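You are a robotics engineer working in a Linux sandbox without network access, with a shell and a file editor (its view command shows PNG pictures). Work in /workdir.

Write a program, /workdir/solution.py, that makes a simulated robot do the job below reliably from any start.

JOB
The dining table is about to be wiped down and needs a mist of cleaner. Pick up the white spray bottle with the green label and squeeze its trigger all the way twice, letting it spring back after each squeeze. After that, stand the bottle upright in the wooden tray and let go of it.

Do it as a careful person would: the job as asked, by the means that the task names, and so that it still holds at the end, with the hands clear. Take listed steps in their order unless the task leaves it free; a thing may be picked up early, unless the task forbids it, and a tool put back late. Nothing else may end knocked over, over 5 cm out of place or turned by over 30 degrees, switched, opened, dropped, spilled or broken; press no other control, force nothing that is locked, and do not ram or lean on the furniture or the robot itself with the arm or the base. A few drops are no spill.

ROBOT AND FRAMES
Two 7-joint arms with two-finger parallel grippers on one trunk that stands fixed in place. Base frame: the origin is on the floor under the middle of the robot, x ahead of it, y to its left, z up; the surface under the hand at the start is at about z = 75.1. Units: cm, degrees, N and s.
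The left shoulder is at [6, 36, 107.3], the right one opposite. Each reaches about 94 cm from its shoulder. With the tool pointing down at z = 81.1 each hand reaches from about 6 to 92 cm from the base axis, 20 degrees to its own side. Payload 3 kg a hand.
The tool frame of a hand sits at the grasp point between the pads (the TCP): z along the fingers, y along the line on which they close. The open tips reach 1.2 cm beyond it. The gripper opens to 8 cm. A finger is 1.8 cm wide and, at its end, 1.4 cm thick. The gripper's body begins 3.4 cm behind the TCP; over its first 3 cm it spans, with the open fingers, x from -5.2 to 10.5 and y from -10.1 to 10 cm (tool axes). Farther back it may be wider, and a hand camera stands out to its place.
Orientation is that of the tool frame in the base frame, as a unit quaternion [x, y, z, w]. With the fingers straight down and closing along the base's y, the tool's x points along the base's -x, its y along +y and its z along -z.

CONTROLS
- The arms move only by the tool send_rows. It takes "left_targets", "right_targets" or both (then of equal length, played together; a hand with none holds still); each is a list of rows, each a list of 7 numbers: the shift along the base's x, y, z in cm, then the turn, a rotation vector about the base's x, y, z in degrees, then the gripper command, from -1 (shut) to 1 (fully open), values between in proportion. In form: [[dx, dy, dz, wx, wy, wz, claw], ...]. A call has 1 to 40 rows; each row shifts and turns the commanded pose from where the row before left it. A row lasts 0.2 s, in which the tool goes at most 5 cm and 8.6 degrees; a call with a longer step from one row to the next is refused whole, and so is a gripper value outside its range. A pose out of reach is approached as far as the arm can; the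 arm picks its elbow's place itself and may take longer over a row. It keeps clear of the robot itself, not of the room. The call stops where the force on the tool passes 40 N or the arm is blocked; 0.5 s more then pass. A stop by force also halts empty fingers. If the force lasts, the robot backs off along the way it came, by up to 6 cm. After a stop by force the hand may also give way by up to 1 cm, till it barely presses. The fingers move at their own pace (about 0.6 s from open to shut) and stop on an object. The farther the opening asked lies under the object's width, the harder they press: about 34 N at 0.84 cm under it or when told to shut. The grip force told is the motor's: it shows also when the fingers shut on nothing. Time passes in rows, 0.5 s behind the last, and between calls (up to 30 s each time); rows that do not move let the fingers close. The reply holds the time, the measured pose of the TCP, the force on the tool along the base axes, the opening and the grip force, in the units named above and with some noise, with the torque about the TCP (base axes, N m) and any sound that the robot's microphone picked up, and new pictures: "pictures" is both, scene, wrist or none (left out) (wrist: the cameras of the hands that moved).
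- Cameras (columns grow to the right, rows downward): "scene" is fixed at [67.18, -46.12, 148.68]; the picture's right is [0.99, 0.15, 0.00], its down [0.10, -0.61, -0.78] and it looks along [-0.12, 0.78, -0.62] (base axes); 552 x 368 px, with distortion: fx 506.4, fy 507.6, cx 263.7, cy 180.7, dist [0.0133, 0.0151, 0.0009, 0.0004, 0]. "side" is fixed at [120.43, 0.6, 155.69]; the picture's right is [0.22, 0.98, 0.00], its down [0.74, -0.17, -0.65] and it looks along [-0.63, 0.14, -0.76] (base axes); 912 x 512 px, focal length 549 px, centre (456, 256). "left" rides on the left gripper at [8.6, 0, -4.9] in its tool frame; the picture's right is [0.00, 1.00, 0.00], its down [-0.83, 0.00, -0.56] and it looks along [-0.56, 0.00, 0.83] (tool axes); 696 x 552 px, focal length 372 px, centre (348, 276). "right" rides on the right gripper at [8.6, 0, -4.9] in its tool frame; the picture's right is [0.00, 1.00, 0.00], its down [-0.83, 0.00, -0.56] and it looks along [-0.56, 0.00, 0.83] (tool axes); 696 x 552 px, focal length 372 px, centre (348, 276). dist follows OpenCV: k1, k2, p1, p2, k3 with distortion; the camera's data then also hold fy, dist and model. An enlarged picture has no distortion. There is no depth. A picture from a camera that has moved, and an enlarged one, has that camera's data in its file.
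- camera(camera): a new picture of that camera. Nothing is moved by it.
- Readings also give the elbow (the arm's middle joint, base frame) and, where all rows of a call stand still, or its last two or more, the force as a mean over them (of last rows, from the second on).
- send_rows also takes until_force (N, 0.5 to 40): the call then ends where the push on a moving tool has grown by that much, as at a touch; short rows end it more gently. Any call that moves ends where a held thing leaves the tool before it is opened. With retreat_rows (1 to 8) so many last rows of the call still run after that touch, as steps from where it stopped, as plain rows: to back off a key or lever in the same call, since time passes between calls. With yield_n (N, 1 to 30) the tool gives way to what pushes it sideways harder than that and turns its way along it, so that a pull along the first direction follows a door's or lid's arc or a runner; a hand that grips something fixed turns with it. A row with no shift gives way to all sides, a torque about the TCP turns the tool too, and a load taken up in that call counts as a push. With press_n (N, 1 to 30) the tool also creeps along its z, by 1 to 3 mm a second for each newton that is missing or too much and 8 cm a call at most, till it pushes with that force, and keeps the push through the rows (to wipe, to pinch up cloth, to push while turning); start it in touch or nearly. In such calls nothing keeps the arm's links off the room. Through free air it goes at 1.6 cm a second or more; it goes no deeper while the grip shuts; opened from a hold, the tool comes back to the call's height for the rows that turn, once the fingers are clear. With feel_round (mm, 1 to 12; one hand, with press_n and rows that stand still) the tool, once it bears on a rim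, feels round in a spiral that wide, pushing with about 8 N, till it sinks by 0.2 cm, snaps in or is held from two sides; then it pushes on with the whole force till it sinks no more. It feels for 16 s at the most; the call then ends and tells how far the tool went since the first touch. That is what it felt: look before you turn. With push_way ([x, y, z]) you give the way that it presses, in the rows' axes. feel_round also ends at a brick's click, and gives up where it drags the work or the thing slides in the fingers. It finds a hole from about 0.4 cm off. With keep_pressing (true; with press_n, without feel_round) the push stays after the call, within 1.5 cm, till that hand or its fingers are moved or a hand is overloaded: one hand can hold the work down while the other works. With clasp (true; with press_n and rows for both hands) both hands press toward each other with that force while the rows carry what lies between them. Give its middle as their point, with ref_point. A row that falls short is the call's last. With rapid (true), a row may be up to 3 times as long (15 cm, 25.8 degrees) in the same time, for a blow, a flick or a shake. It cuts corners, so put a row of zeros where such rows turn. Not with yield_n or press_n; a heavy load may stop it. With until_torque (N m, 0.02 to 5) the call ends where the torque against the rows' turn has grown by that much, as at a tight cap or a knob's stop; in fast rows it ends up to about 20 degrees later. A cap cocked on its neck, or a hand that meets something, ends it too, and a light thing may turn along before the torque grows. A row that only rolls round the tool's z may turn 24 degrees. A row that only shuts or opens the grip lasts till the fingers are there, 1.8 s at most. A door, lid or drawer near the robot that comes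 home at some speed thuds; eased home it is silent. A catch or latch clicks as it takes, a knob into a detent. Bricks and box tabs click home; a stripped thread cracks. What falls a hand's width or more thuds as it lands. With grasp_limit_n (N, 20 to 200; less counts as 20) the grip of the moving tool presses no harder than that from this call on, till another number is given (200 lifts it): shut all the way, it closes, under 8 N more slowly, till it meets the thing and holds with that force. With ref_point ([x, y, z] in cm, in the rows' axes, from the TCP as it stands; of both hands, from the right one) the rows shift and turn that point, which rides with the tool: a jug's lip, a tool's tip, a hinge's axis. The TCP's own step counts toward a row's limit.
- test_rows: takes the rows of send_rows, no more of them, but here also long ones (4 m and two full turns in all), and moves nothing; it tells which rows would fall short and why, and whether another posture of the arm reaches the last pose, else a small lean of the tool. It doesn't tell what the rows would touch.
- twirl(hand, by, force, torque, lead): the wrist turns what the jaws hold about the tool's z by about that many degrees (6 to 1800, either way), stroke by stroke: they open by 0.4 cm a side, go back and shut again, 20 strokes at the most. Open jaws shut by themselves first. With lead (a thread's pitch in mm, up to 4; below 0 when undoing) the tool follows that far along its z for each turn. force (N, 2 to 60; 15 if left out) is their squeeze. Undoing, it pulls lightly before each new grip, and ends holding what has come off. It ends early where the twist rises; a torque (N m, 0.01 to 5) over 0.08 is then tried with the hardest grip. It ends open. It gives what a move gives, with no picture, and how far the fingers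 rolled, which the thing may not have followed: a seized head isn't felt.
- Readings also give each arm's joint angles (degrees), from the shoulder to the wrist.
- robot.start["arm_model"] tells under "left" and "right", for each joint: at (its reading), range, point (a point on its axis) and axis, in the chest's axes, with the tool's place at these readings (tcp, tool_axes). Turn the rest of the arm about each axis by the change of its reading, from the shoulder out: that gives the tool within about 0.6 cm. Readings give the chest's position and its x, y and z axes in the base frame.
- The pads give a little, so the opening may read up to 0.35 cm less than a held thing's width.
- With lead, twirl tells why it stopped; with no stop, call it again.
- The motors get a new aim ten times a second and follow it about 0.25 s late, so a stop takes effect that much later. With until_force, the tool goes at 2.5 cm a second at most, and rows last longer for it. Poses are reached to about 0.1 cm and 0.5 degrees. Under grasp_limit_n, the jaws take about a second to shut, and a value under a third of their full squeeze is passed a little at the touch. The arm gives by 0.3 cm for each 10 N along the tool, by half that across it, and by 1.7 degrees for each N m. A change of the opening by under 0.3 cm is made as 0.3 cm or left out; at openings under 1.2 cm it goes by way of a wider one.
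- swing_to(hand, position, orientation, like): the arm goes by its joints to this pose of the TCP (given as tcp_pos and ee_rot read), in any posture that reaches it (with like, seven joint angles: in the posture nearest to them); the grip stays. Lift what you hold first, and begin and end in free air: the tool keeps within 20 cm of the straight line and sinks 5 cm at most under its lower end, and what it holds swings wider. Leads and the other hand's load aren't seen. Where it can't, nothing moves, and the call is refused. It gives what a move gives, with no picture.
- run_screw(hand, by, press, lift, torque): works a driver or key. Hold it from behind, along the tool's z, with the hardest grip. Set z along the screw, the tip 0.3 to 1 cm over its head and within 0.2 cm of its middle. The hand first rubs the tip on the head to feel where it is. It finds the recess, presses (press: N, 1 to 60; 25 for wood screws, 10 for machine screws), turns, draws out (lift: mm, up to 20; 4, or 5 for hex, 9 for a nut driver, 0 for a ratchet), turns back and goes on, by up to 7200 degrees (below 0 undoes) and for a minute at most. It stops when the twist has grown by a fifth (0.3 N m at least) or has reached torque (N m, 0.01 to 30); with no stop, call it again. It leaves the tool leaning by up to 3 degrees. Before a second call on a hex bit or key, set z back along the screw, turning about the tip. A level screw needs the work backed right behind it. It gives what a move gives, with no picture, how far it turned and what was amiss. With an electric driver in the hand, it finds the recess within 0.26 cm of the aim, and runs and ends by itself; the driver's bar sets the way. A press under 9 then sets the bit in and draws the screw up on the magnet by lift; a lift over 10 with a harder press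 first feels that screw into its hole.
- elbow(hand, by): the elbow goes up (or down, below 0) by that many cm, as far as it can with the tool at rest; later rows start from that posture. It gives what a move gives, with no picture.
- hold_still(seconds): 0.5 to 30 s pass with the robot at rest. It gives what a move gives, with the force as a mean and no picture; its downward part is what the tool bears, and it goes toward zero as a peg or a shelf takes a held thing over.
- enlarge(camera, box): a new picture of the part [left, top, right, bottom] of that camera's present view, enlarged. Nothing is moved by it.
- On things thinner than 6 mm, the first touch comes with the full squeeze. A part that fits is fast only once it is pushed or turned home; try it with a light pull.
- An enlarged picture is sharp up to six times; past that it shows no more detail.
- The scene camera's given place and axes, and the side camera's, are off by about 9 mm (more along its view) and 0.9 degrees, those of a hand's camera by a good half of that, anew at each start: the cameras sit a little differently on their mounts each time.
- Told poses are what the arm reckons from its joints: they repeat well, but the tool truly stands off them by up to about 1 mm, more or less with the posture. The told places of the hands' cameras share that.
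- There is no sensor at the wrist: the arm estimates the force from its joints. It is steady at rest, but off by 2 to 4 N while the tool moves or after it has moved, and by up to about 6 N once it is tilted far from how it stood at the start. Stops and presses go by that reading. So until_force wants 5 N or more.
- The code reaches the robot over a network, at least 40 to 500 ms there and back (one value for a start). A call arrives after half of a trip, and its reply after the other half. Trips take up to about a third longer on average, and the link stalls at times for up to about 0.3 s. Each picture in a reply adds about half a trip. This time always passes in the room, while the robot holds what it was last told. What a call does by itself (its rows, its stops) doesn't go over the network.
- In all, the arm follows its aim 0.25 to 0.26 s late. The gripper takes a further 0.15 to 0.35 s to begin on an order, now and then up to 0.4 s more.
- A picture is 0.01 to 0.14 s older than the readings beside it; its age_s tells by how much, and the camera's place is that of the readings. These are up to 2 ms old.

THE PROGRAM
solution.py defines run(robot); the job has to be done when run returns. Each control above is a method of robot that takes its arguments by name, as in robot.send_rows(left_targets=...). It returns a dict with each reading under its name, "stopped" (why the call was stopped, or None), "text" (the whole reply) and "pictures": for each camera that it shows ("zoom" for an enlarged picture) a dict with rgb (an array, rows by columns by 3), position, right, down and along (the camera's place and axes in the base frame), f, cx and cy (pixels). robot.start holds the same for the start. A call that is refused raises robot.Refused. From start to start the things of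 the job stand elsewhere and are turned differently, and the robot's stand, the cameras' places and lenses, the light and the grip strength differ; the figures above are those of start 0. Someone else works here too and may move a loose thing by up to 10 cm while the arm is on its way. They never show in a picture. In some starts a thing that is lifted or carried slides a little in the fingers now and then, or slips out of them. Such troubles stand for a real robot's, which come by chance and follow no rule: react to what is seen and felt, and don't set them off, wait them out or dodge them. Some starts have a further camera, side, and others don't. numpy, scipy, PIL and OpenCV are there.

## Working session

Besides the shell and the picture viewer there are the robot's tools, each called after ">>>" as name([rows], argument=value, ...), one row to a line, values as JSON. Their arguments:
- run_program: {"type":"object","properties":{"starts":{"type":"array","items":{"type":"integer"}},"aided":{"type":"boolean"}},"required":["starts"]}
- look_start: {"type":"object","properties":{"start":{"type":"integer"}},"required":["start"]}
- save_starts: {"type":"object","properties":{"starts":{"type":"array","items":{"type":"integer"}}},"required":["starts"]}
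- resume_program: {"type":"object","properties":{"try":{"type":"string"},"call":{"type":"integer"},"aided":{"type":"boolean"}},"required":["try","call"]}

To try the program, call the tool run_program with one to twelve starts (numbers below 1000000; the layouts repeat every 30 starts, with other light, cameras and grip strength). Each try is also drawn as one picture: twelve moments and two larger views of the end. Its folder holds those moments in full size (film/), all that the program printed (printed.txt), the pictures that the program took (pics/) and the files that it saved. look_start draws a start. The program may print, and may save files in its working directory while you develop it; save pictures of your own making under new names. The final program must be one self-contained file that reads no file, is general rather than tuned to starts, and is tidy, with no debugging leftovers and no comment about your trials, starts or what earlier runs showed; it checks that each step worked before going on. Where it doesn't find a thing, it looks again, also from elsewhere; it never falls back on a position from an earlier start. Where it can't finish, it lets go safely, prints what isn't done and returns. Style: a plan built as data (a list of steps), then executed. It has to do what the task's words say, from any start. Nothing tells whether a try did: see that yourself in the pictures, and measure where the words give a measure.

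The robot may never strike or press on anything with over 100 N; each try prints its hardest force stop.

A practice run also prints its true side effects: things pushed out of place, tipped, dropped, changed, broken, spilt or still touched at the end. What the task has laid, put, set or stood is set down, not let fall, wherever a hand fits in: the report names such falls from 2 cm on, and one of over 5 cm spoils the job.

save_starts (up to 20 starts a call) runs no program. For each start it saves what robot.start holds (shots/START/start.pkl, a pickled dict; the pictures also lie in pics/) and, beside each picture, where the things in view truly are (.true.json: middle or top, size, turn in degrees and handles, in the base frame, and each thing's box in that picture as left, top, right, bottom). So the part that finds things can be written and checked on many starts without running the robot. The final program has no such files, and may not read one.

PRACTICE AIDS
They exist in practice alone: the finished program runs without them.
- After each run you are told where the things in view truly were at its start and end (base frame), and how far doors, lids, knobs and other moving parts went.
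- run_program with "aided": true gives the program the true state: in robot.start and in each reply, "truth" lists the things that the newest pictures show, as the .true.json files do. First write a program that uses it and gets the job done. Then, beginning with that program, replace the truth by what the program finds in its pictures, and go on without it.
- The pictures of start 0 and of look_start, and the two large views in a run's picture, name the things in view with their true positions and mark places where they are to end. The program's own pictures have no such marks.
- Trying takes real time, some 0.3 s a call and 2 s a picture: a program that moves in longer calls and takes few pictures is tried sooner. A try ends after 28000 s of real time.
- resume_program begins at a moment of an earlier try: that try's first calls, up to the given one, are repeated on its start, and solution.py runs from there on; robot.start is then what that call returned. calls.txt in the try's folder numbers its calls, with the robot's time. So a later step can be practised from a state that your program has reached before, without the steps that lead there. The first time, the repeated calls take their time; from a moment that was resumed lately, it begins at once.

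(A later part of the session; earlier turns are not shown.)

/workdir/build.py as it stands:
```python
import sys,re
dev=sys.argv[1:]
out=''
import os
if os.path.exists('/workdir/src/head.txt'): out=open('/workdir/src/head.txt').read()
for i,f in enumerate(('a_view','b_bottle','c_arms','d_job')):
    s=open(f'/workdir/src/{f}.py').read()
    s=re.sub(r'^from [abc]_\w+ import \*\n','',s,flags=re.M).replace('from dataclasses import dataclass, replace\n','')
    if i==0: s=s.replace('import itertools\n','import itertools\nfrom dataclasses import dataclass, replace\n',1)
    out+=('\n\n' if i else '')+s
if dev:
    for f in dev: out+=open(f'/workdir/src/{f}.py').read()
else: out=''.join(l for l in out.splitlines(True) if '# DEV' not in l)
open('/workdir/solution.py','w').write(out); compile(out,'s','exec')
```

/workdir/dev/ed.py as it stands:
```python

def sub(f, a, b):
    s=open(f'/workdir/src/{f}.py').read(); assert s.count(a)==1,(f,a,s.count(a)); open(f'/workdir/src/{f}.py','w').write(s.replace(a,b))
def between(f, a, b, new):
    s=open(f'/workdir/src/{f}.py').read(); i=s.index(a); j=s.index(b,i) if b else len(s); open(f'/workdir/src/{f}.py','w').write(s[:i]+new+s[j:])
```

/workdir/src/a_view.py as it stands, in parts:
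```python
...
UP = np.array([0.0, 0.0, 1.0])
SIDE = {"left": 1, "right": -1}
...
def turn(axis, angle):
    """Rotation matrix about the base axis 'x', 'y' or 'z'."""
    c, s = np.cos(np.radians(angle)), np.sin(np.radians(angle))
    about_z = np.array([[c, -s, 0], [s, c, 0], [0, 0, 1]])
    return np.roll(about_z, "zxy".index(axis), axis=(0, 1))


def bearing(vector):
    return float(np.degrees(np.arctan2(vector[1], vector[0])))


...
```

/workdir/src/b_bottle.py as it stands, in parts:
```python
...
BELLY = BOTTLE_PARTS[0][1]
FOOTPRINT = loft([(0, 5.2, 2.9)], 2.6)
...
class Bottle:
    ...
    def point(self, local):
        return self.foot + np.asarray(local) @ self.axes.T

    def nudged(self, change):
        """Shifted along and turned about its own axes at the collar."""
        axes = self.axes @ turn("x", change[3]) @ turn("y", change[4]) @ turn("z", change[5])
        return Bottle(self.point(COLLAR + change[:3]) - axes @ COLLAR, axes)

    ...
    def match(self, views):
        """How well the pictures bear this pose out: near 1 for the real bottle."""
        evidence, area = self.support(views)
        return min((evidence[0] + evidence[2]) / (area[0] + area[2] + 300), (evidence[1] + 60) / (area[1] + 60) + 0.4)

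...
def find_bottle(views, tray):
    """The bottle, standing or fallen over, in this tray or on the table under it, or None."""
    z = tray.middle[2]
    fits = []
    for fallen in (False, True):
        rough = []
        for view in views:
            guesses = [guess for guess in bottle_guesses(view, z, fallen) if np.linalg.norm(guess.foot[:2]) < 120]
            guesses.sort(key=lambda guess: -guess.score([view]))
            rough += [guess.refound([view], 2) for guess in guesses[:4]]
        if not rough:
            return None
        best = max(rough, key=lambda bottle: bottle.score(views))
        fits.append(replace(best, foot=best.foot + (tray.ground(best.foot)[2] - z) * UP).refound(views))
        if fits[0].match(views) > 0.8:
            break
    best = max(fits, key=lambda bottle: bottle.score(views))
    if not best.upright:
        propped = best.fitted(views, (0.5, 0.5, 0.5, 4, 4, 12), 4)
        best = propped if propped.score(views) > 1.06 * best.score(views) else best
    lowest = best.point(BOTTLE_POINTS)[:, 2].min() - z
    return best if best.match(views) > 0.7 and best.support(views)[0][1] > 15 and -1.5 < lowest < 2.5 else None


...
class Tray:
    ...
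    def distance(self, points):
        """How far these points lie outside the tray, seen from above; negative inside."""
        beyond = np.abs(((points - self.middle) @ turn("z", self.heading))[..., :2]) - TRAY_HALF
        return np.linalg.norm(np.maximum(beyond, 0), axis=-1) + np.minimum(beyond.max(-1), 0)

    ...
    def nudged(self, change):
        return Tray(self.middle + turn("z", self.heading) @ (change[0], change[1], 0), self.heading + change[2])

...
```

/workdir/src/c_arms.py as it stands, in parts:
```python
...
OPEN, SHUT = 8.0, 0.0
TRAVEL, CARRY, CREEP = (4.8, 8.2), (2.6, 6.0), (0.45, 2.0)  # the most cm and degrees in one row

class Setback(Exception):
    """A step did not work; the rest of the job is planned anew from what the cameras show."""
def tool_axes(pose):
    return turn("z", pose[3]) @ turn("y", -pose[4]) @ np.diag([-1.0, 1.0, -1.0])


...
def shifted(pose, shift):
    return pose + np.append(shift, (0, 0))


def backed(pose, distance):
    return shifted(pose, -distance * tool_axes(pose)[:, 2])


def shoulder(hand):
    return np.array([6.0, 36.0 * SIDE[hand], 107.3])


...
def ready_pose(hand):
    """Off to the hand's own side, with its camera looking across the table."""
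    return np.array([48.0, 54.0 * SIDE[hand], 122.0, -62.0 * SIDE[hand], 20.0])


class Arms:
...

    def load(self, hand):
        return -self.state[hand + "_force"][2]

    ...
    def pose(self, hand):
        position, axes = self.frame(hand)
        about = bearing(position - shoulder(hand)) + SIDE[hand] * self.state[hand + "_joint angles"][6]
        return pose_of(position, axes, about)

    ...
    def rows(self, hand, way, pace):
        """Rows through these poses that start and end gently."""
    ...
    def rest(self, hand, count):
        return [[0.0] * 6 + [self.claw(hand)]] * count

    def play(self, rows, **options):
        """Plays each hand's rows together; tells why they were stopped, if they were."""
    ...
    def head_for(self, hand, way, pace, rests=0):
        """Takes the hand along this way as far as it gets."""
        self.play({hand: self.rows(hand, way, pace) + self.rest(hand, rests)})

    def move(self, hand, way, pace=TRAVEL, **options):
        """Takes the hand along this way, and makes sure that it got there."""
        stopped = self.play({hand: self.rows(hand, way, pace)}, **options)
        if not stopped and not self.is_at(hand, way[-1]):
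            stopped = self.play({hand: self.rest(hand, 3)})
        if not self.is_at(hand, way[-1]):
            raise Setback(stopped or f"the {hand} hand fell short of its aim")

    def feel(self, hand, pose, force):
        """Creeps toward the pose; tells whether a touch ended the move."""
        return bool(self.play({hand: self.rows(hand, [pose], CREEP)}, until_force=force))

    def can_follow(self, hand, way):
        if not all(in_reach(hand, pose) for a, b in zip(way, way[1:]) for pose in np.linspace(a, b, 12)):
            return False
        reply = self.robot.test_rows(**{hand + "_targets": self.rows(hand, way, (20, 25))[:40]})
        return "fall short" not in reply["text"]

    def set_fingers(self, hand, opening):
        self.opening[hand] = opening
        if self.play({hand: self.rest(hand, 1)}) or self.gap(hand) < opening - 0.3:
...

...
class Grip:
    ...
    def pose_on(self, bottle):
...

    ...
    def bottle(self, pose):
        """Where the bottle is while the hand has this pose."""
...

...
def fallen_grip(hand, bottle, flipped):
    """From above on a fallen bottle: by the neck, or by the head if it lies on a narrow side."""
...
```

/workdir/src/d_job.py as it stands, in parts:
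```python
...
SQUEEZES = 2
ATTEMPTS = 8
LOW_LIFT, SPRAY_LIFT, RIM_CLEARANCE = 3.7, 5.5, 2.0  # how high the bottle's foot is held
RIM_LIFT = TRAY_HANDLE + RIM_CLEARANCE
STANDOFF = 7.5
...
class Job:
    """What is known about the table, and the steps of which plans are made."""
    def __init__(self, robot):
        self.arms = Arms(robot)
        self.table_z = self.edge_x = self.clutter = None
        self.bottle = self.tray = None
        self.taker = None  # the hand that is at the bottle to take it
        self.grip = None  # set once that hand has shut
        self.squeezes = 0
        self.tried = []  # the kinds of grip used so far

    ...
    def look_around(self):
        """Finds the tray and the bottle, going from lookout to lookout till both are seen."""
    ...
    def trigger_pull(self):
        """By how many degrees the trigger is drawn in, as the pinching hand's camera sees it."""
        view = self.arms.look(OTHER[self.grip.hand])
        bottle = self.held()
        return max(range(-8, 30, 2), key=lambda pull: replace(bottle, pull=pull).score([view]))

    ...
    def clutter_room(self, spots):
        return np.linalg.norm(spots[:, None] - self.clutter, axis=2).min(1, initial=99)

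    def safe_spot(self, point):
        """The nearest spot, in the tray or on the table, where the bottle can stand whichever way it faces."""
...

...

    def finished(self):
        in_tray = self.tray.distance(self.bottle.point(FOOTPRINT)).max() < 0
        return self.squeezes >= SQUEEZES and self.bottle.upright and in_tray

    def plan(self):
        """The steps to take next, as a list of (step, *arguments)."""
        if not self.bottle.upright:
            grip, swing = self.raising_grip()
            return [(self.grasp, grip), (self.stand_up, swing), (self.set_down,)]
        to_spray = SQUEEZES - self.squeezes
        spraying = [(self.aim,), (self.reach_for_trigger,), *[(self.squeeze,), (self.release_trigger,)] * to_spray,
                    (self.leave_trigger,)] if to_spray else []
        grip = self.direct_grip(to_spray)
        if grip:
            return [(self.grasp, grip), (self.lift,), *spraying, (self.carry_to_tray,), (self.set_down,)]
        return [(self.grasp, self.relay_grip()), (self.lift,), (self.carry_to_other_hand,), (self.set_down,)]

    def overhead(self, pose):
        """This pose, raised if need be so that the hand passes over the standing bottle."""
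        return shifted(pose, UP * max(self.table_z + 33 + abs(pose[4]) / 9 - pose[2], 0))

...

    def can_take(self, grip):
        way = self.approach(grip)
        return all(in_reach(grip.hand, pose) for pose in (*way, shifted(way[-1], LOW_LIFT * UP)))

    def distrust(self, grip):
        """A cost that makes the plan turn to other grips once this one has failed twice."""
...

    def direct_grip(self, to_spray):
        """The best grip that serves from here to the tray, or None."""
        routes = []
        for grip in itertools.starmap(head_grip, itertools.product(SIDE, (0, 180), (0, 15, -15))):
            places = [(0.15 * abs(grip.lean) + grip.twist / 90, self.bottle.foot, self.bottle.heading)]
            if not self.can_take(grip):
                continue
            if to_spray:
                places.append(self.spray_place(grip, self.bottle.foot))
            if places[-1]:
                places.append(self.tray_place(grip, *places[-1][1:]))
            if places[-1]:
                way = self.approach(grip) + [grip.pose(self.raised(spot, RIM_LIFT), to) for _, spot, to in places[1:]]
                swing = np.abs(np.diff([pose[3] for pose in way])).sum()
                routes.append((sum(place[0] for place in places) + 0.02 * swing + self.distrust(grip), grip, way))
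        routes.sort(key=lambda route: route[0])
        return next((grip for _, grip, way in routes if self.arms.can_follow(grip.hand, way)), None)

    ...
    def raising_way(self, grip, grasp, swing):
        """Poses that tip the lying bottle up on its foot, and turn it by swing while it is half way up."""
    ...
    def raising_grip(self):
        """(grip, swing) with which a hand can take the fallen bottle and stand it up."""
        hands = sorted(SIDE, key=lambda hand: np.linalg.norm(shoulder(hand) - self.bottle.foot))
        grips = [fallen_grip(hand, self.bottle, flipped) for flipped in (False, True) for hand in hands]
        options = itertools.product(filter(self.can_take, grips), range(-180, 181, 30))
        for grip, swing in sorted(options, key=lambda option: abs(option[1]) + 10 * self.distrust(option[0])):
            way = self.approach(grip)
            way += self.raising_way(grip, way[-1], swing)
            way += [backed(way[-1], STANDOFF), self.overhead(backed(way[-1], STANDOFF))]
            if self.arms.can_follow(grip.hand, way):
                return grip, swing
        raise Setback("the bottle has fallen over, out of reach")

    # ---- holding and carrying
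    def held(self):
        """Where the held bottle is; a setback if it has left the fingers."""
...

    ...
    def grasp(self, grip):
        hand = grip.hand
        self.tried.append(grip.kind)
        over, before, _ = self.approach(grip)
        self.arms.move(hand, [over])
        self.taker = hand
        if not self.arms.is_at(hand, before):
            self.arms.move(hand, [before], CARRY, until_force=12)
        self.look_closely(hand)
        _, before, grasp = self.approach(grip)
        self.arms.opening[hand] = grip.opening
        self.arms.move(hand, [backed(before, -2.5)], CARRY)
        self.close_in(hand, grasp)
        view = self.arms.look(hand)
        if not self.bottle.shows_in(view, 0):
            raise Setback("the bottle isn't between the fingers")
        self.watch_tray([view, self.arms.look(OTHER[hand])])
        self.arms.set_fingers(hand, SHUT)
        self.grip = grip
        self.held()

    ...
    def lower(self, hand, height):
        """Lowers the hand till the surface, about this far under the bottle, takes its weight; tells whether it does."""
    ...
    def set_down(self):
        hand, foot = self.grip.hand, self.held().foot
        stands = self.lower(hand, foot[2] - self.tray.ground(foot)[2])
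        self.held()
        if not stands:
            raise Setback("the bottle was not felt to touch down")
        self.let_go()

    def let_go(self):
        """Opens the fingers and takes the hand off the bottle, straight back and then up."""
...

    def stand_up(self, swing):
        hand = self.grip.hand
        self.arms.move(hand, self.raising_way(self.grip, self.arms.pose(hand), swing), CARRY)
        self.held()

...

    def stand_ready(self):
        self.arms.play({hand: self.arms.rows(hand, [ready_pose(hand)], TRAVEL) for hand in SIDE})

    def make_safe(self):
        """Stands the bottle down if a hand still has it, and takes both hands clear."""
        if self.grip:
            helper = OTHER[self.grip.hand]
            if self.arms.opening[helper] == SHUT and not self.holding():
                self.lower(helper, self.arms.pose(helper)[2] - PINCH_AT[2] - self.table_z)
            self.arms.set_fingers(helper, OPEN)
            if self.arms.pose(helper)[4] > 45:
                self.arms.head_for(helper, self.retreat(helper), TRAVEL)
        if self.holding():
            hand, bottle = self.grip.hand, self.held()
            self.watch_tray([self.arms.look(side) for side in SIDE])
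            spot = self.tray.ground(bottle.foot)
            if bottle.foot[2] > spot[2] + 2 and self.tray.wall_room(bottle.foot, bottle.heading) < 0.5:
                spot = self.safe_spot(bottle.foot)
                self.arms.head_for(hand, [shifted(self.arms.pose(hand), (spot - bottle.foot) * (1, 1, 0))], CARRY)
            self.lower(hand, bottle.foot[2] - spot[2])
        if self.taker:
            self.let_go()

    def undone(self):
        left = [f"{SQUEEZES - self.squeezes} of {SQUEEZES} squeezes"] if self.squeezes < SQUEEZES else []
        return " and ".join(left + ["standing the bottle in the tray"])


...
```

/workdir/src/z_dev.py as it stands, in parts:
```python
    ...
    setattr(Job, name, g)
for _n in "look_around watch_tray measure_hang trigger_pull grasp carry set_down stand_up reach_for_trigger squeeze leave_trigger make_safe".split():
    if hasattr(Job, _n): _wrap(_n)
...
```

```bash
cd /workdir; for s in 31 30 32 33; do echo == $s; ./lg 011_start$s | grep -v -e PIC -e watch_tray -e '< grasp' | grep -B3 -e 'SETBACK \(carry\|lift\|measure\)' | grep -v SETBACK | cut -c1-135; done; ./lg 011_start33 | grep -A3 -m1 '> lift' | cut -c1-130;  ./lg 011_start32 | grep match | cut -c1-100; ./lg 011_start30 | grep match | cut -c1-100
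```

```text
== 31
   51.8 l[48,54,122] n18 F [0,-0,-0] [1,0,-8] gap 8.01 2.4 g 0 28  B[72.3,-11.8,94] h0 t0
> carry ((3.1,[63.5,13.8,76],0.1),3.7)
   53.6 r[70.1,-6.3,103.8] n14 F [0,-0,0] [0,-0,0] gap 8.01 0.0 g 0 22  B[91.1,-8,80.5] h-73 t88 STOP 4 (right hand): the held thing le
== 30
   37.0 l[56.6,2.1,103.9] n4 F [0,-0,-9] [-1,-1,1] gap 2.4 8.0 g 34 0  B[56.6,1.9,92.3] h-98 t0
> carry ((10.1,[70,-4,75.1],0),5.5)
   41.0 l[67.4,-2.8,103.8] n19 F [0,-2,-0] [-1,0,-0] gap 0.0 8.0 g 26 0  B[64.5,-0.3,88.6] h-43 t1 STOP 15 (left hand): the held thing 
== 32
   69.9 l[60.1,-1.1,103.8] n4 F [0,-0,-9] [-2,0,2] gap 2.4 8.0 g 30 0  B[59.8,-1.2,92.4] h-148 t0
> carry ((6.9,[68,-2,75.1],0),5.5)
   72.2 l[62,-1.3,103.7] n27 F [-1,-1,2] [-2,-1,2] gap 0.0 8.0 g 24 0  B[61.4,-1.6,88.6] h-129 t1 STOP 7 (left hand): the held thing le
== 33
   34.6 l[71.5,-10.4,101.8] n18 F [0,-0,1] [-1,-1,-10] gap 8.0 2.37 g 0 26  B[70,-18.1,91.7] h-1 t0
> measure_hang ()
   shows 1 [0.76,0.76] Bottle(mid [69.54,-18.06,91.6] h-0.6 t0.7)
   match 0.87 [0.95,0.77,0.54] [10417,1442,1843] Bottle(mid [60.05,-1.21,88.56] h-146.9 t0.0)
   match 0.87 [0.95,0.77,0.54] [10417,1442,1843] Bottle(mid [60.05,-1.21,88.56] h-146.9 t0.0)
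   match 0.9 [0.96,0.78,0.7] [10543,1451,1847] Bottle(mid [60.1,-1.08,88.56] h-147.4 t0.0)
   match 0.9 [0.96,0.78,0.7] [10543,1451,1847] Bottle(mid [60.1,-1.08,88.56] h-147.4 t0.0)
   match 0.9 [0.97,0.8,0.68] [9750,1266,1692] Bottle(mid [61.37,-1.17,88.56] h-129.1 t0.0)
   match 0.9 [0.97,0.8,0.68] [9750,1266,1692] Bottle(mid [61.37,-1.17,88.56] h-129.1 t0.0)
   match 0.54 [0.87,-0.2,0.72] [4955,153,1650] Bottle(mid [74.84,31.62,89.46] h-0.8 t0.0)
   match 0.54 [0.87,-0.2,0.72] [4955,153,1650] Bottle(mid [74.84,31.62,89.46] h-0.8 t0.0)
   match 0.54 [0.87,-0.2,0.72] [4955,153,1650] Bottle(mid [74.84,31.62,89.46] h-0.8 t0.0)
   match 0.69 [0.8,0.41,0.22] [7583,357,1361] Bottle(mid [75.18,31.59,89.46] h1.2 t0.0)
   match 0.69 [0.8,0.41,0.22] [7583,357,1361] Bottle(mid [75.18,31.59,89.46] h1.2 t0.0)
   match 0.69 [0.8,0.41,0.22] [7583,357,1361] Bottle(mid [75.18,31.59,89.46] h1.2 t0.0)
   match 0.71 [0.79,0.13,0.63] [4716,205,1912] Bottle(mid [74.67,31.4,89.46] h3.0 t0.0)
   match 0.71 [0.79,0.13,0.63] [4716,205,1912] Bottle(mid [74.67,31.4,89.46] h3.0 t0.0)
   match 0.71 [0.79,0.13,0.63] [4716,205,1912] Bottle(mid [74.67,31.4,89.46] h3.0 t0.0)
   match 0.93 [0.98,0.7,0.79] [9068,875,1235] Bottle(mid [56.64,2.1,88.58] h-98.5 t0.0)
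   match 0.93 [0.98,0.7,0.79] [9068,875,1235] Bottle(mid [56.64,2.1,88.58] h-98.5 t0.0)
   match 0.89 [0.97,0.73,0.64] [9526,830,1668] Bottle(mid [64.14,-0.4,88.58] h-43.8 t0.0)
   match 0.89 [0.97,0.73,0.64] [9526,830,1668] Bottle(mid [64.14,-0.4,88.58] h-43.8 t0.0)
   match 0.5 [0.86,-0.23,0.66] [3595,159,890] Bottle(mid [79.35,26.9,89.48] h-1.2 t0.0)
   match 0.5 [0.86,-0.23,0.66] [3595,159,890] Bottle(mid [79.35,26.9,89.48] h-1.2 t0.0)
   match 0.5 [0.86,-0.23,0.66] [3595,159,890] Bottle(mid [79.35,26.9,89.48] h-1.2 t0.0)
   match 0.65 [0.93,0.01,0.91] [7951,190,3974] Bottle(mid [79.3,26.97,89.48] h0.0 t0.0)
   match 0.65 [0.93,0.01,0.91] [7951,190,3974] Bottle(mid [79.3,26.97,89.48] h0.0 t0.0)
   match 0.65 [0.93,0.01,0.91] [7951,190,3974] Bottle(mid [79.3,26.97,89.48] h0.0 t0.0)
   match 0.83 [0.91,0.39,0.77] [3345,144,644] Bottle(mid [79.26,27,89.48] h1.6 t0.0)
   match 0.83 [0.91,0.39,0.77] [3345,144,644] Bottle(mid [79.26,27,89.48] h1.6 t0.0)
```

```bash
cd /workdir; ./lg 011_start33 | grep -v -e PIC -e watch_tray -e '< grasp' -e match -e shows | grep -e 'gap 8.0 2' -e 'gap 8.0 0' -e SETBACK -e '> grasp'| cut -c1-130 | head -24; ./lg 011_start32 | grep -B1 -m1 'gap 0' | cut -c1-130; grep -h -c "Setback" runs/01[01]_*/printed.txt | tr '\n' ' '
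```

```text
> grasp (Grip(right [0,0,25] tw0 lean0.0))
   26.7 r[54.6,-23.4,100.1] n1 F [0,-0,1] [-1,0,-0] gap 8.0 2.39 g 0 25  B[54.6,-23.4,88.6] h-36 t0
   28.0 r[54.6,-23.4,103.8] n4 F [1,-0,1] [-1,0,-8] gap 8.0 2.37 g 0 24  B[54.5,-23.4,89.7] h-36 t0
   30.5 r[70,-18,105.6] n9 F [0,0,0] [-1,-1,-9] gap 8.0 2.37 g 0 25  B[70,-18.1,91.6] h-1 t0
   34.6 l[71.5,-10.4,101.8] n18 F [0,-0,1] [-1,-1,-10] gap 8.0 2.37 g 0 26  B[70,-18.1,91.7] h-1 t0
< SETBACK measure_hang the bottle has slid too far in the fingers
< SETBACK reach_for_trigger the bottle has slid too far in the fingers
   35.8 l[71.6,-10.4,101.9] n1 F [0,-0,1] [-1,-1,-10] gap 8.0 2.37 g 0 25  B[70,-18.1,91.7] h-1 t0
   39.9 l[47.9,54,122] n18 F [1,-2,0] [-1,-1,-9] gap 8.0 2.37 g 0 25  B[70,-18.1,91.6] h-1 t0
   41.9 r[69.9,-18,105.2] n5 F [1,-2,1] [-1,-0,-7] gap 8.0 2.37 g 0 25  B[69.9,-18.1,91.2] h0 t1
   44.3 r[70,-18,102.6] n11 F [1,-2,1] [-0,0,-6] gap 8.0 2.37 g 0 25  B[70,-18.1,88.6] h0 t0 STOP 9 (right hand): force
   45.9 r[70,-18,102.6] n5 F [1,-2,1] [1,-2,2] gap 8.0 2.37 g 0 25  B[70,-18.1,88.6] h0 t0
> grasp (Grip(right [0,0,25] tw0 lean0.0))
   66.5 r[69.9,-18.1,100.2] n1 F [0,-0,-0] [-0,-1,1] gap 8.0 2.39 g 0 25  B[70,-18.1,88.6] h1 t0
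   67.8 r[69.9,-18.1,103.9] n4 F [0,-0,-0] [-2,0,0] gap 8.0 0.0 g 0 20  B[69.8,-18.3,88.6] h1 t0 STOP 4 (right hand): the held thi
   68.6 l[47.9,54,122] n1 F [0,-0,-0] [-2,1,0] gap 8.0 0.0 g 0 19  B[69.8,-18.2,88.6] h1 t0
> grasp (Grip(right [0,0,25] tw180 lean0.0))
   89.9 r[69.6,-18.2,100.1] n1 F [1,-2,-0] [-0,-1,-0] gap 8.0 2.39 g 0 25  B[69.8,-18.2,88.6] h1 t0
   91.3 r[69.6,-18.2,103.9] n4 F [0,-1,-0] [-2,-0,-1] gap 8.0 0.0 g 0 20  B[69.7,-18.2,88.6] h0 t0 STOP 4 (right hand): the held t
   92.1 l[47.9,54.1,122] n1 F [-0,-1,-0] [-2,-1,-1] gap 8.0 0.0 g 0 20  B[69.7,-18.2,88.6] h0 t0
> grasp (Grip(right [0,0,25] tw180 lean0.0))
   115.8 r[69.6,-18.2,100.1] n1 F [0,-0,0] [0,-2,-0] gap 8.0 2.39 g 0 25  B[69.7,-18.1,88.6] h0 t0
   117.2 r[69.6,-18.1,103.8] n4 F [1,-1,0] [-0,-0,-9] gap 8.0 2.39 g 0 25  B[69.7,-18.1,92.3] h0 t0
   118.4 r[70,-18.1,105.6] n3 F [0,-0,0] [-1,-1,-9] gap 8.0 2.39 g 0 24  B[70.2,-18.1,94.1] h0 t0
< grasp None Bottle(mid [60.05,-1.21,88.56] h-146.9 t0.0)
   37.0 l[60.1,-1.2,103.8] n4 F [-1,-1,-0] [-1,-2,-0] gap 0.0 8.0 g 22 0  B[59.9,-1,88.7] h-147 t1 STOP 4 (left hand): the held th
0 0 0 0 0 2 2 0 0 0 0 0 0 1 8 2 3 0 0 0 
```

```bash
cd /workdir; python3 - <<'E'
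import sys,re; sys.path.insert(0,'dev')
from ed import *
sub('b_bottle','(evidence[1] + 60) / (area[1] + 60) + 0.4)','(evidence[1] + 120) / (area[1] + 120) + 0.3)')
sub('b_bottle','best.match(views) > 0.7 and','best.match(views) > 0.62 and')
sub('d_job','5.5, 2.0  #','5.5, 2.8  #')
sub('d_job','''        self.tried = []''','''        self.stood = False  # whether the bottle was set down, and not lost, when last in hand
        self.tried = []''')
sub('d_job','and self.bottle.upright and in_tray','and self.stood and self.bottle.upright and in_tray')
sub('d_job','''        self.grip = grip
''','''        self.grip, self.stood = grip, False
''')
sub('d_job','''to touch down")
''','''to touch down")
        self.stood = True
''')
sub('d_job','''            grip, swing = self.raising_grip()
            return [(self.grasp, grip), (self.stand_up, swing), (self.set_down,)]''','''            grip, swing = self.raising_grip()
            if grip:
                return [(self.grasp, grip), (self.stand_up, swing), (self.set_down,)]
            return [(self.draw_near, *self.drawing_stroke())]''')
between('d_job','    def overhead(','    def can_take','''    def overhead(self, pose, height=33):
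        """This pose, raised if need be so that the hand passes over the bottle."""
        return shifted(pose, UP * max(self.table_z + height + abs(pose[4]) / 9 - pose[2], 0))

    def approach(self, grip):
        """The way to the bottle: over it, in front of it, at it."""
        grasp = grip.pose_on(self.bottle)
        before = backed(grasp, STANDOFF)
        return [self.overhead(before) if self.bottle.upright else self.overhead(before, 16), before, grasp]

    def nearest_hands(self):
        return sorted(SIDE, key=lambda hand: np.linalg.norm(shoulder(hand) - self.bottle.foot))

''')
sub('d_job','''        hands = sorted(SIDE, key=lambda hand: np.linalg.norm(shoulder(hand) - self.bottle.foot))
        grips = [fallen_grip(hand, self.bottle, flipped) for flipped in (False, True) for hand in hands]''','''        grips = [fallen_grip(hand, self.bottle, flipped) for flipped in (False, True) for hand in self.nearest_hands()]''')
sub('d_job','and stand it up."""','and stand it up, or (None, None)."""')
sub('d_job','''        raise Setback("the bottle has fallen over, out of reach")
''','''        return None, None

    def drawing_stroke(self):
        """(hand, pose, shift) for sliding a fallen bottle nearer with the fingertips on its belly."""
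        top = self.bottle.point(BELLY)[:, 2].max()
        for length, along, hand, lean in itertools.product((16, 10, 5), (6, 3), self.nearest_hands(), (0, 20, 40)):
            touch = np.append(self.bottle.point((0, 0, along))[:2], top)
            pose = np.array([*touch, bearing(touch - shoulder(hand)), lean])
            for slant in (0, 30, -30):
                shift = -length * turn("z", pose[3] + slant)[:, 0]
                sound = np.linalg.norm((self.safe_spot(touch + shift) - touch - shift)[:2]) < 1.5
                if sound and self.tray.distance(touch) * self.tray.distance(touch + shift) > 0 and self.arms.can_follow(
                        hand, [shifted(pose, 8 * UP), shifted(pose, -UP), shifted(pose, shift)]):
                    return hand, pose, shift
        raise Setback("the bottle has fallen over, out of reach")
''')
sub('d_job','''    def stand_up(self, swing):''','''    def draw_near(self, hand, pose, shift):
        self.arms.opening[hand] = 2.0
        self.arms.move(hand, [shifted(pose, 8 * UP), shifted(pose, 3 * UP)])
        self.taker = hand
        if not self.arms.feel(hand, shifted(pose, -2 * UP), 7):
            raise Setback("the fallen bottle was not felt")
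        self.arms.play({hand: self.arms.rest(hand, 4) + self.arms.rows(hand, [shifted(self.arms.pose(hand), shift)], SLIDE)},
                       press_n=15, push_way=[0, 0, -1])
        self.let_go()

    def stand_up(self, swing):''')
sub('c_arms','TRAVEL, CARRY, CREEP = (4.8, 8.2), (2.6, 6.0), (0.45, 2.0)','TRAVEL, CARRY, SLIDE, CREEP = (4.8, 8.2), (2.6, 6.0), (0.8, 2.0), (0.45, 2.0)')
sub('z_dev','stand_up reach','stand_up draw_near reach')
E
python3 build.py z_dev; sed -n 30,44p runs/011_start31/calls.txt | cut -c1-100
```

```text
30 45.9 s camera
31 47.5 s send_rows
32 47.6 s camera
33 51.8 s send_rows
34 51.9 s camera
35 52.0 s camera
36 53.6 s send_rows
37 54.4 s send_rows
38 55.9 s send_rows
39 57.5 s send_rows
40 60.1 s send_rows
41 60.1 s camera
42 60.3 s camera
43 64.3 s send_rows
44 67.1 s send_rows
```

>>> resume_program(try="011_start31", call=40, aided=true)

```text
start 31: the program ran to its end; ended at 324 s after 159 calls; force stops 0; side effects: none; picture: runs/012_start31/film.png
truly, at the start (base frame, cm): spray bottle middle [47.6, -21.2, 88.6], turned -175.0 degrees; spray bottle trigger middle [51.3, -20.9, 97.6], turned to -0.0 degrees (shut 0.0, open 20.0); wooden tray middle [65.6, 15.7, 78.2], turned 2.0 degrees; dirty fork middle [52.0, -48.0, 76.2], turned -8.0 degrees
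truly, at the end (base frame, cm): spray bottle middle [65.6, 14.0, 89.5], turned 172.0 degrees; spray bottle trigger middle [69.2, 13.5, 98.5], turned to -0.0 degrees (shut 0.0, open 20.0); wooden tray middle [65.6, 15.9, 78.2], turned 3.0 degrees
truly, parts that move: spray bottle trigger turns from 0 (shut) to 20 (open) degrees: -0 at the start, -0 to 20 on the way, -0 at the end
Setback: stopped in row 18 (right hand): the held thing left the tool; the commanded pose is now the measured one
Setback: the bottle isn't in the fingers
Setback: the bottle isn't in the fingers
Setback: the right hand fell short of its aim
Done: the trigger was squeezed twice and the bottle stands in the tray.
```

```bash
cd /workdir; cat > lg2 <<'E'
#!/bin/bash
/workdir/lg $1 | grep -v -e PIC -e watch_tray -e '> look' -e ',12[1246]\(\.[0-9]\)\?\] n' -e ',13[126]\(\.[0-9]\)\?\] n' -e match -e shows -e 'every row' -e make_safe -e '< grasp' | cut -c1-${2:-135}
E
chmod +x lg2; d=$(ls -t runs | head -1); echo $d; ./lg2 $d | head -28
```

```text
012_start31
< look_around None (Bottle(mid [90.19,-4.56,77.95] h-80.3 t90.0),Tray([65.4,16.1] 3),75.1,43.6,665)
> draw_near (right,[82.8,-5.8,80.8,21.5,20],[-14.9,-5.9,-0])
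   80.7 r[82.8,-5.8,83.9] n18 F [-0,0,0] [1,1,1] gap 8.01 1.98 g 0 0  B[90.2,-4.7,77.8] h-80 t91
   82.7 r[82.8,-5.8,82.3] n14 F [0,0,0] [1,1,2] gap 8.01 1.98 g 0 0  B[90.3,-4.7,77.8] h-80 t91 STOP 7 (right hand): force
   88.7 r[68.2,-11.6,82.3] n27 F [0,-0,0] [6,4,16] gap 8.01 2.0 g 0 0  B[75.7,-10.5,77.8] h-80 t91
   91.9 r[65.4,-12.7,109.5] n13 F [-1,-0,0] [2,2,-0] gap 8.01 1.98 g 0 0  B[75.7,-10.6,77.8] h-79 t91
< look_around None (Bottle(mid [75.55,-10.55,77.95] h-79.0 t90.0),Tray([65.4,15.9] 3),75.1,43.6,665)
> draw_near (right,[68.2,-12,80.8,21.1,0],[-14.9,-5.8,-0])
   102.7 r[68.2,-11.9,83.8] n15 F [1,0,0] [-1,-1,2] gap 8.01 2.02 g 0 0  B[75.7,-10.6,77.8] h-79 t91
   104.9 r[68.1,-11.9,82.1] n14 F [1,0,0] [1,0,1] gap 8.01 2.0 g 0 0  B[75.7,-10.5,77.8] h-79 t91 STOP 8 (right hand): force
   110.8 r[53.5,-17.5,82.1] n27 F [0,0,1] [6,2,14] gap 8.01 2.02 g 0 0  B[61.1,-16,77.8] h-79 t91
   114.0 r[53.2,-17.7,107.4] n13 F [-0,0,1] [-1,-0,-1] gap 8.01 2.02 g 0 0  B[61.1,-16.1,77.8] h-79 t91
< look_around None (Bottle(mid [61.05,-16.06,77.95] h-78.5 t90.0),Tray([65.4,15.9] 3),75.1,43.6,665)
> grasp (Grip(right [-0,0.7,19.05] tw-270 lean82.0))
   125.5 r[67.5,-14.7,92] n14 F [-1,-0,1] [0,-0,1] gap 8.01 7.96 g 0 0  B[61.1,-16.1,77.8] h-79 t91
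   129.0 r[67.5,-14.8,84.6] n5 F [-1,-0,1] [-0,0,1] gap 8.01 7.96 g 0 0  B[61.1,-16.1,77.8] h-79 t91
   130.4 r[67.2,-14.8,82.2] n3 F [-1,-0,1] [0,-0,2] gap 8.01 4.38 g 0 0  B[61.1,-16.1,77.8] h-79 t91
   133.8 r[66.5,-15,77.3] n14 F [0,-1,1] [0,0,1] gap 8.01 4.36 g 0 0  B[61.1,-16.1,77.8] h-79 t91
   135.8 r[66.5,-15.1,77.3] n1 F [0,-1,1] [1,-0,0] gap 8.01 3.01 g 0 28  B[61.1,-16.2,77.8] h-79 t91
> stand_up (-60)
   139.9 r[60.1,-25.4,92.8] n24 F [-1,-0,1] [-2,0,-1] gap 8.01 2.02 g 0 0  B[65.5,-26.7,78] h-143 t91 STOP 18 (right hand): the held th
< SETBACK stand_up STOP 18 (right hand): the held thing left the tool; the commanded pose is now the measured one
   141.9 r[60.1,-25.3,92.9] n1 F [-1,-0,1] [-2,-1,-1] gap 8.01 4.4 g 0 0  B[65.8,-26.5,77.9] h-143 t91
   144.8 r[56.1,-21,113.8] n12 F [-1,-1,1] [-3,0,-3] gap 8.01 4.4 g 0 0  B[65.8,-26.5,77.9] h-143 t91
< look_around None (Bottle(mid [65.94,-26.38,77.95] h-143.2 t90.0),Tray([65.4,16.1] 3),75.1,43.6,665)
> grasp (Grip(right [-0,0.7,19.05] tw-270 lean82.0))
   157.3 r[69.8,-31.7,91.9] n17 F [-1,0,1] [0,-1,1] gap 8.01 8.01 g 0 0  B[65.8,-26.5,77.9] h-143 t91
   160.7 r[69.9,-31.7,84.7] n5 F [-1,0,1] [1,0,2] gap 8.01 8.01 g 0 0  B[65.8,-26.5,77.9] h-143 t91
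```

```bash
cd /workdir; ./lg2 012_start31 | sed -n '29,200p' | grep -e '^>' -e SETBACK | cut -c1-70 | tr '\n' ';'; echo; grep -B6 'SETBACK.*fell short' runs/012_start31/log.txt | grep -v -e PIC -e watch | cut -c1-260 | head
```

```text
> stand_up (0);> set_down ();> grasp (Grip(right [0,0,25] tw180 lean0.0));> grasp (Grip(right [0,0,25] tw180 lean0.0));> grasp (Grip(right [0,0,25.33] tw180 lean15.0));> carry ((6.2,[70,-12,75.1],0),5.5);> reach_for_trigger ();> measure_hang ();> squeeze ();> trigger_pull ();> trigger_pull ();> squeeze ();> trigger_pull ();> trigger_pull ();> leave_trigger ();> carry ((4.5,[59.5,13.8,76],-30.0),3.7);< SETBACK carry the right hand fell short of its aim;> grasp (Grip(left [0,0,25] tw0 lean0.0));> carry ((2.2,[65.5,14.1,76],-8.1),3.7);> set_down ();
> carry ((4.5, [59.5, 13.8, 76.0], -30.0), 3.7)
   274.0 send_ r[67.3, -5.4, 105.8] n15 q[164, -67, -93, 64, -55, 105, -121] F [-1.0, -1.0, -0.0] [0.0, 0.0, -6.0] gap 8.01 2.4 g 0 28  B[67.7, -5.3, 93.9] h-8 t2 trig -0.0 right hand out of reach, approached as far as the arm can: row 5 (row 5: joint 1 at its
   275.9 send_ r[67.2, -5.3, 105.9] n3 q[164, -67, -93, 64, -55, 105, -121] F [-1.0, -1.0, -0.0] [0.0, 0.0, -6.0] gap 8.01 2.4 g 0 28  B[67.6, -5.2, 93.9] h-8 t2 trig -0.0
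< SETBACK carry the right hand fell short of its aim
```

```bash
cd /workdir; python3 - <<'E'
import sys,re; sys.path.insert(0,'dev')
from ed import *
sub('d_job','ATTEMPTS = 8','MOST_PLANS = 14')
between('d_job','    def stand_ready(self):','    def make_safe','''    def stand_ready(self):
        """Brings both hands to their ready poses, and an arm that has wound up back to its first posture there."""
        self.arms.play({hand: self.arms.rows(hand, [ready_pose(hand)], TRAVEL) for hand in SIDE})
        for hand in SIDE:
            first = self.postures.setdefault(hand, self.arms.joints(hand))
            if np.abs(self.arms.joints(hand) - first).max() > 45:
                self.arms.swing(hand, ready_pose(hand), first)

    def next_plan(self):
        """Looks the table over and plans; the plan is empty if the job is done or can't be taken further."""
        for _ in range(2):
            try:
                self.look_around()
                if self.finished():
                    break
                self.stand_ready()
                return self.plan()
            except Setback as setback:
                print("Setback:", setback)
        return []

''')
sub('d_job','''        self.tried = []''','''        self.postures = {}
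        self.tried = []''')
between('d_job','    def finished(self):','    def plan(self)','''    def finished(self):
        return (self.squeezes >= SQUEEZES and self.stood and self.bottle is not None and self.bottle.upright
                and self.tray.distance(self.bottle.point(FOOTPRINT)).max() < 0)

''')
sub('d_job','''        self.held()
        if not stands:''','''        self.bottle = self.held()
        if not stands:''')
between('d_job','    def undone(self):',None,'''    def report(self):
        if self.finished():
            return "Done: the trigger was squeezed twice and the bottle stands in the tray."
        left = [f"{SQUEEZES - self.squeezes} of {SQUEEZES} squeezes"] if self.squeezes < SQUEEZES else []
        return "Not done: " + " and ".join(left + ["standing the bottle in the tray."])


def run(robot):
    job = Job(robot)
    for _ in range(MOST_PLANS):
        try:
            plan = job.next_plan()
            if not plan:
                break
            for step, *arguments in plan:
                step(*arguments)
        except (Setback, robot.Refused) as setback:
            print("Setback:", setback)
            job.make_safe()
    print(job.report())
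''')
sub('c_arms','''    def load(self, hand):''','''    def joints(self, hand):
        return np.array(self.state[hand + "_joint angles"], float)

    def load(self, hand):''')
sub('c_arms','self.state[hand + "_joint angles"][6]','self.joints(hand)[6]')
sub('c_arms','''    def feel(self''','''    def swing(self, hand, pose, joints):
        """Goes to the pose in the posture nearest to these joint angles, if the arm can."""
        with contextlib.suppress(self.robot.Refused):
            self.state = self.robot.swing_to(hand=hand, position=pose[:3].tolist(), like=joints.tolist(),
                                             orientation=Rotation.from_matrix(tool_axes(pose)).as_quat().tolist())

    def feel(self''')
sub('a_view','import itertools\n','import contextlib\nimport itertools\n')
between('d_job','        options = itertools.product(filter','    def drawing_stroke','''        routes = []
        for grip, swing in itertools.product(filter(self.can_take, grips), range(-180, 181, 30)):
            way = self.approach(grip)
            way += self.raising_way(grip, way[-1], swing)
            way += [backed(way[-1], STANDOFF), self.overhead(backed(way[-1], STANDOFF))]
            crowding = max(25 - self.clutter_room(np.array(way)).min(), 0)
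            routes.append((0.1 * abs(swing) + crowding + 15 * (grip.lean < 0) + self.distrust(grip), grip, swing, way))
        routes.sort(key=lambda route: route[0])
        return next(((grip, swing) for _, grip, swing, way in routes if self.arms.can_follow(grip.hand, way)), (None, 0))

''')
sub('d_job','or (None, None)."""','or no grip."""')
sub('d_job','np.linalg.norm(spots[:, None] - self.clutter, axis=2)','np.linalg.norm(spots[:, None, :2] - self.clutter[:, :2], axis=2)')
open('src/z_scn.py','w').write('''

_run0 = _run
def _run(robot):
    b = [t for t in robot.start["truth"] if t["name"] == "spray bottle"][0]["centre"][0]
    scn = {56.7: "A", 47.6: "D", 61.3: "C", 49.6: "B", 72.8: "E", 53.3: "F", 54.3: "G", 63.6: "H"}[b]; print(scn)
    def after(name, f):
        g = getattr(Job, name); done = []
        def h(self, *a):
            r = g(self, *a)
            if not done:
                done.append(1); f(self)
            return r
        setattr(Job, name, h)
    def shift(d, tr=(0, 0, 0)):
        def f(job): job.bottle = job.bottle.nudged(np.array(d, float)); job.tray = job.tray.nudged(tr)
        after("look_around", f)
    def topple(job):
        hand = job.grip.hand; job.lower(hand, LOW_LIFT); p = job.arms.pose(hand)
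        job.arms.set_fingers(hand, 4)
        job.arms.head_for(hand, [shifted(p, job.grip.bottle(p).axes[:, 1] * (10 if scn == "D" else -10))], CARRY, 3)
        job.grip = None
        raise Setback("toppled")
    if scn == "A": shift((0.5, 2, 0, 0, 0, 8))
    if scn == "B": shift((5, -4, 0, 0, 0, 30), (-6, 6, 0))
    if scn == "C": shift((2, 0, 0, 0, 0, 0), (9, 0, 10))
    if scn in "DH": after("carry_to_tray", topple)
    if scn == "E":
        g = Job.can_take
        Job.can_take = lambda s, grip: g(s, grip) and (s.stood or len(s.tried) > 3 or grip.opening < 5)
    if scn == "F":
        def f(job):
            hand = job.grip.hand; p = job.arms.pose(hand); foot = job.held().foot
            s = next(s for s in np.linspace(foot, job.tray.middle, 40) if job.tray.distance(s) < 0)
            job.arms.move(hand, [shifted(p, 3 * UP), shifted(p, (s - foot) * (1, 1, 0) + 3 * UP)], CARRY); raise Setback("over rim")
        after("leave_trigger", f)
    if scn == "G":
        def f(job):
            hand = job.grip.hand; p = job.arms.pose(hand); job.arms.set_fingers(hand, OPEN)
            job.arms.move(hand, [shifted(p, 4 * UP)], CARRY); job.arms.set_fingers(hand, SHUT); job.held()
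        after("squeeze", f)
    _run0(robot)
''')
E
python3 build.py z_dev z_scn
```

```text
(no output)
```

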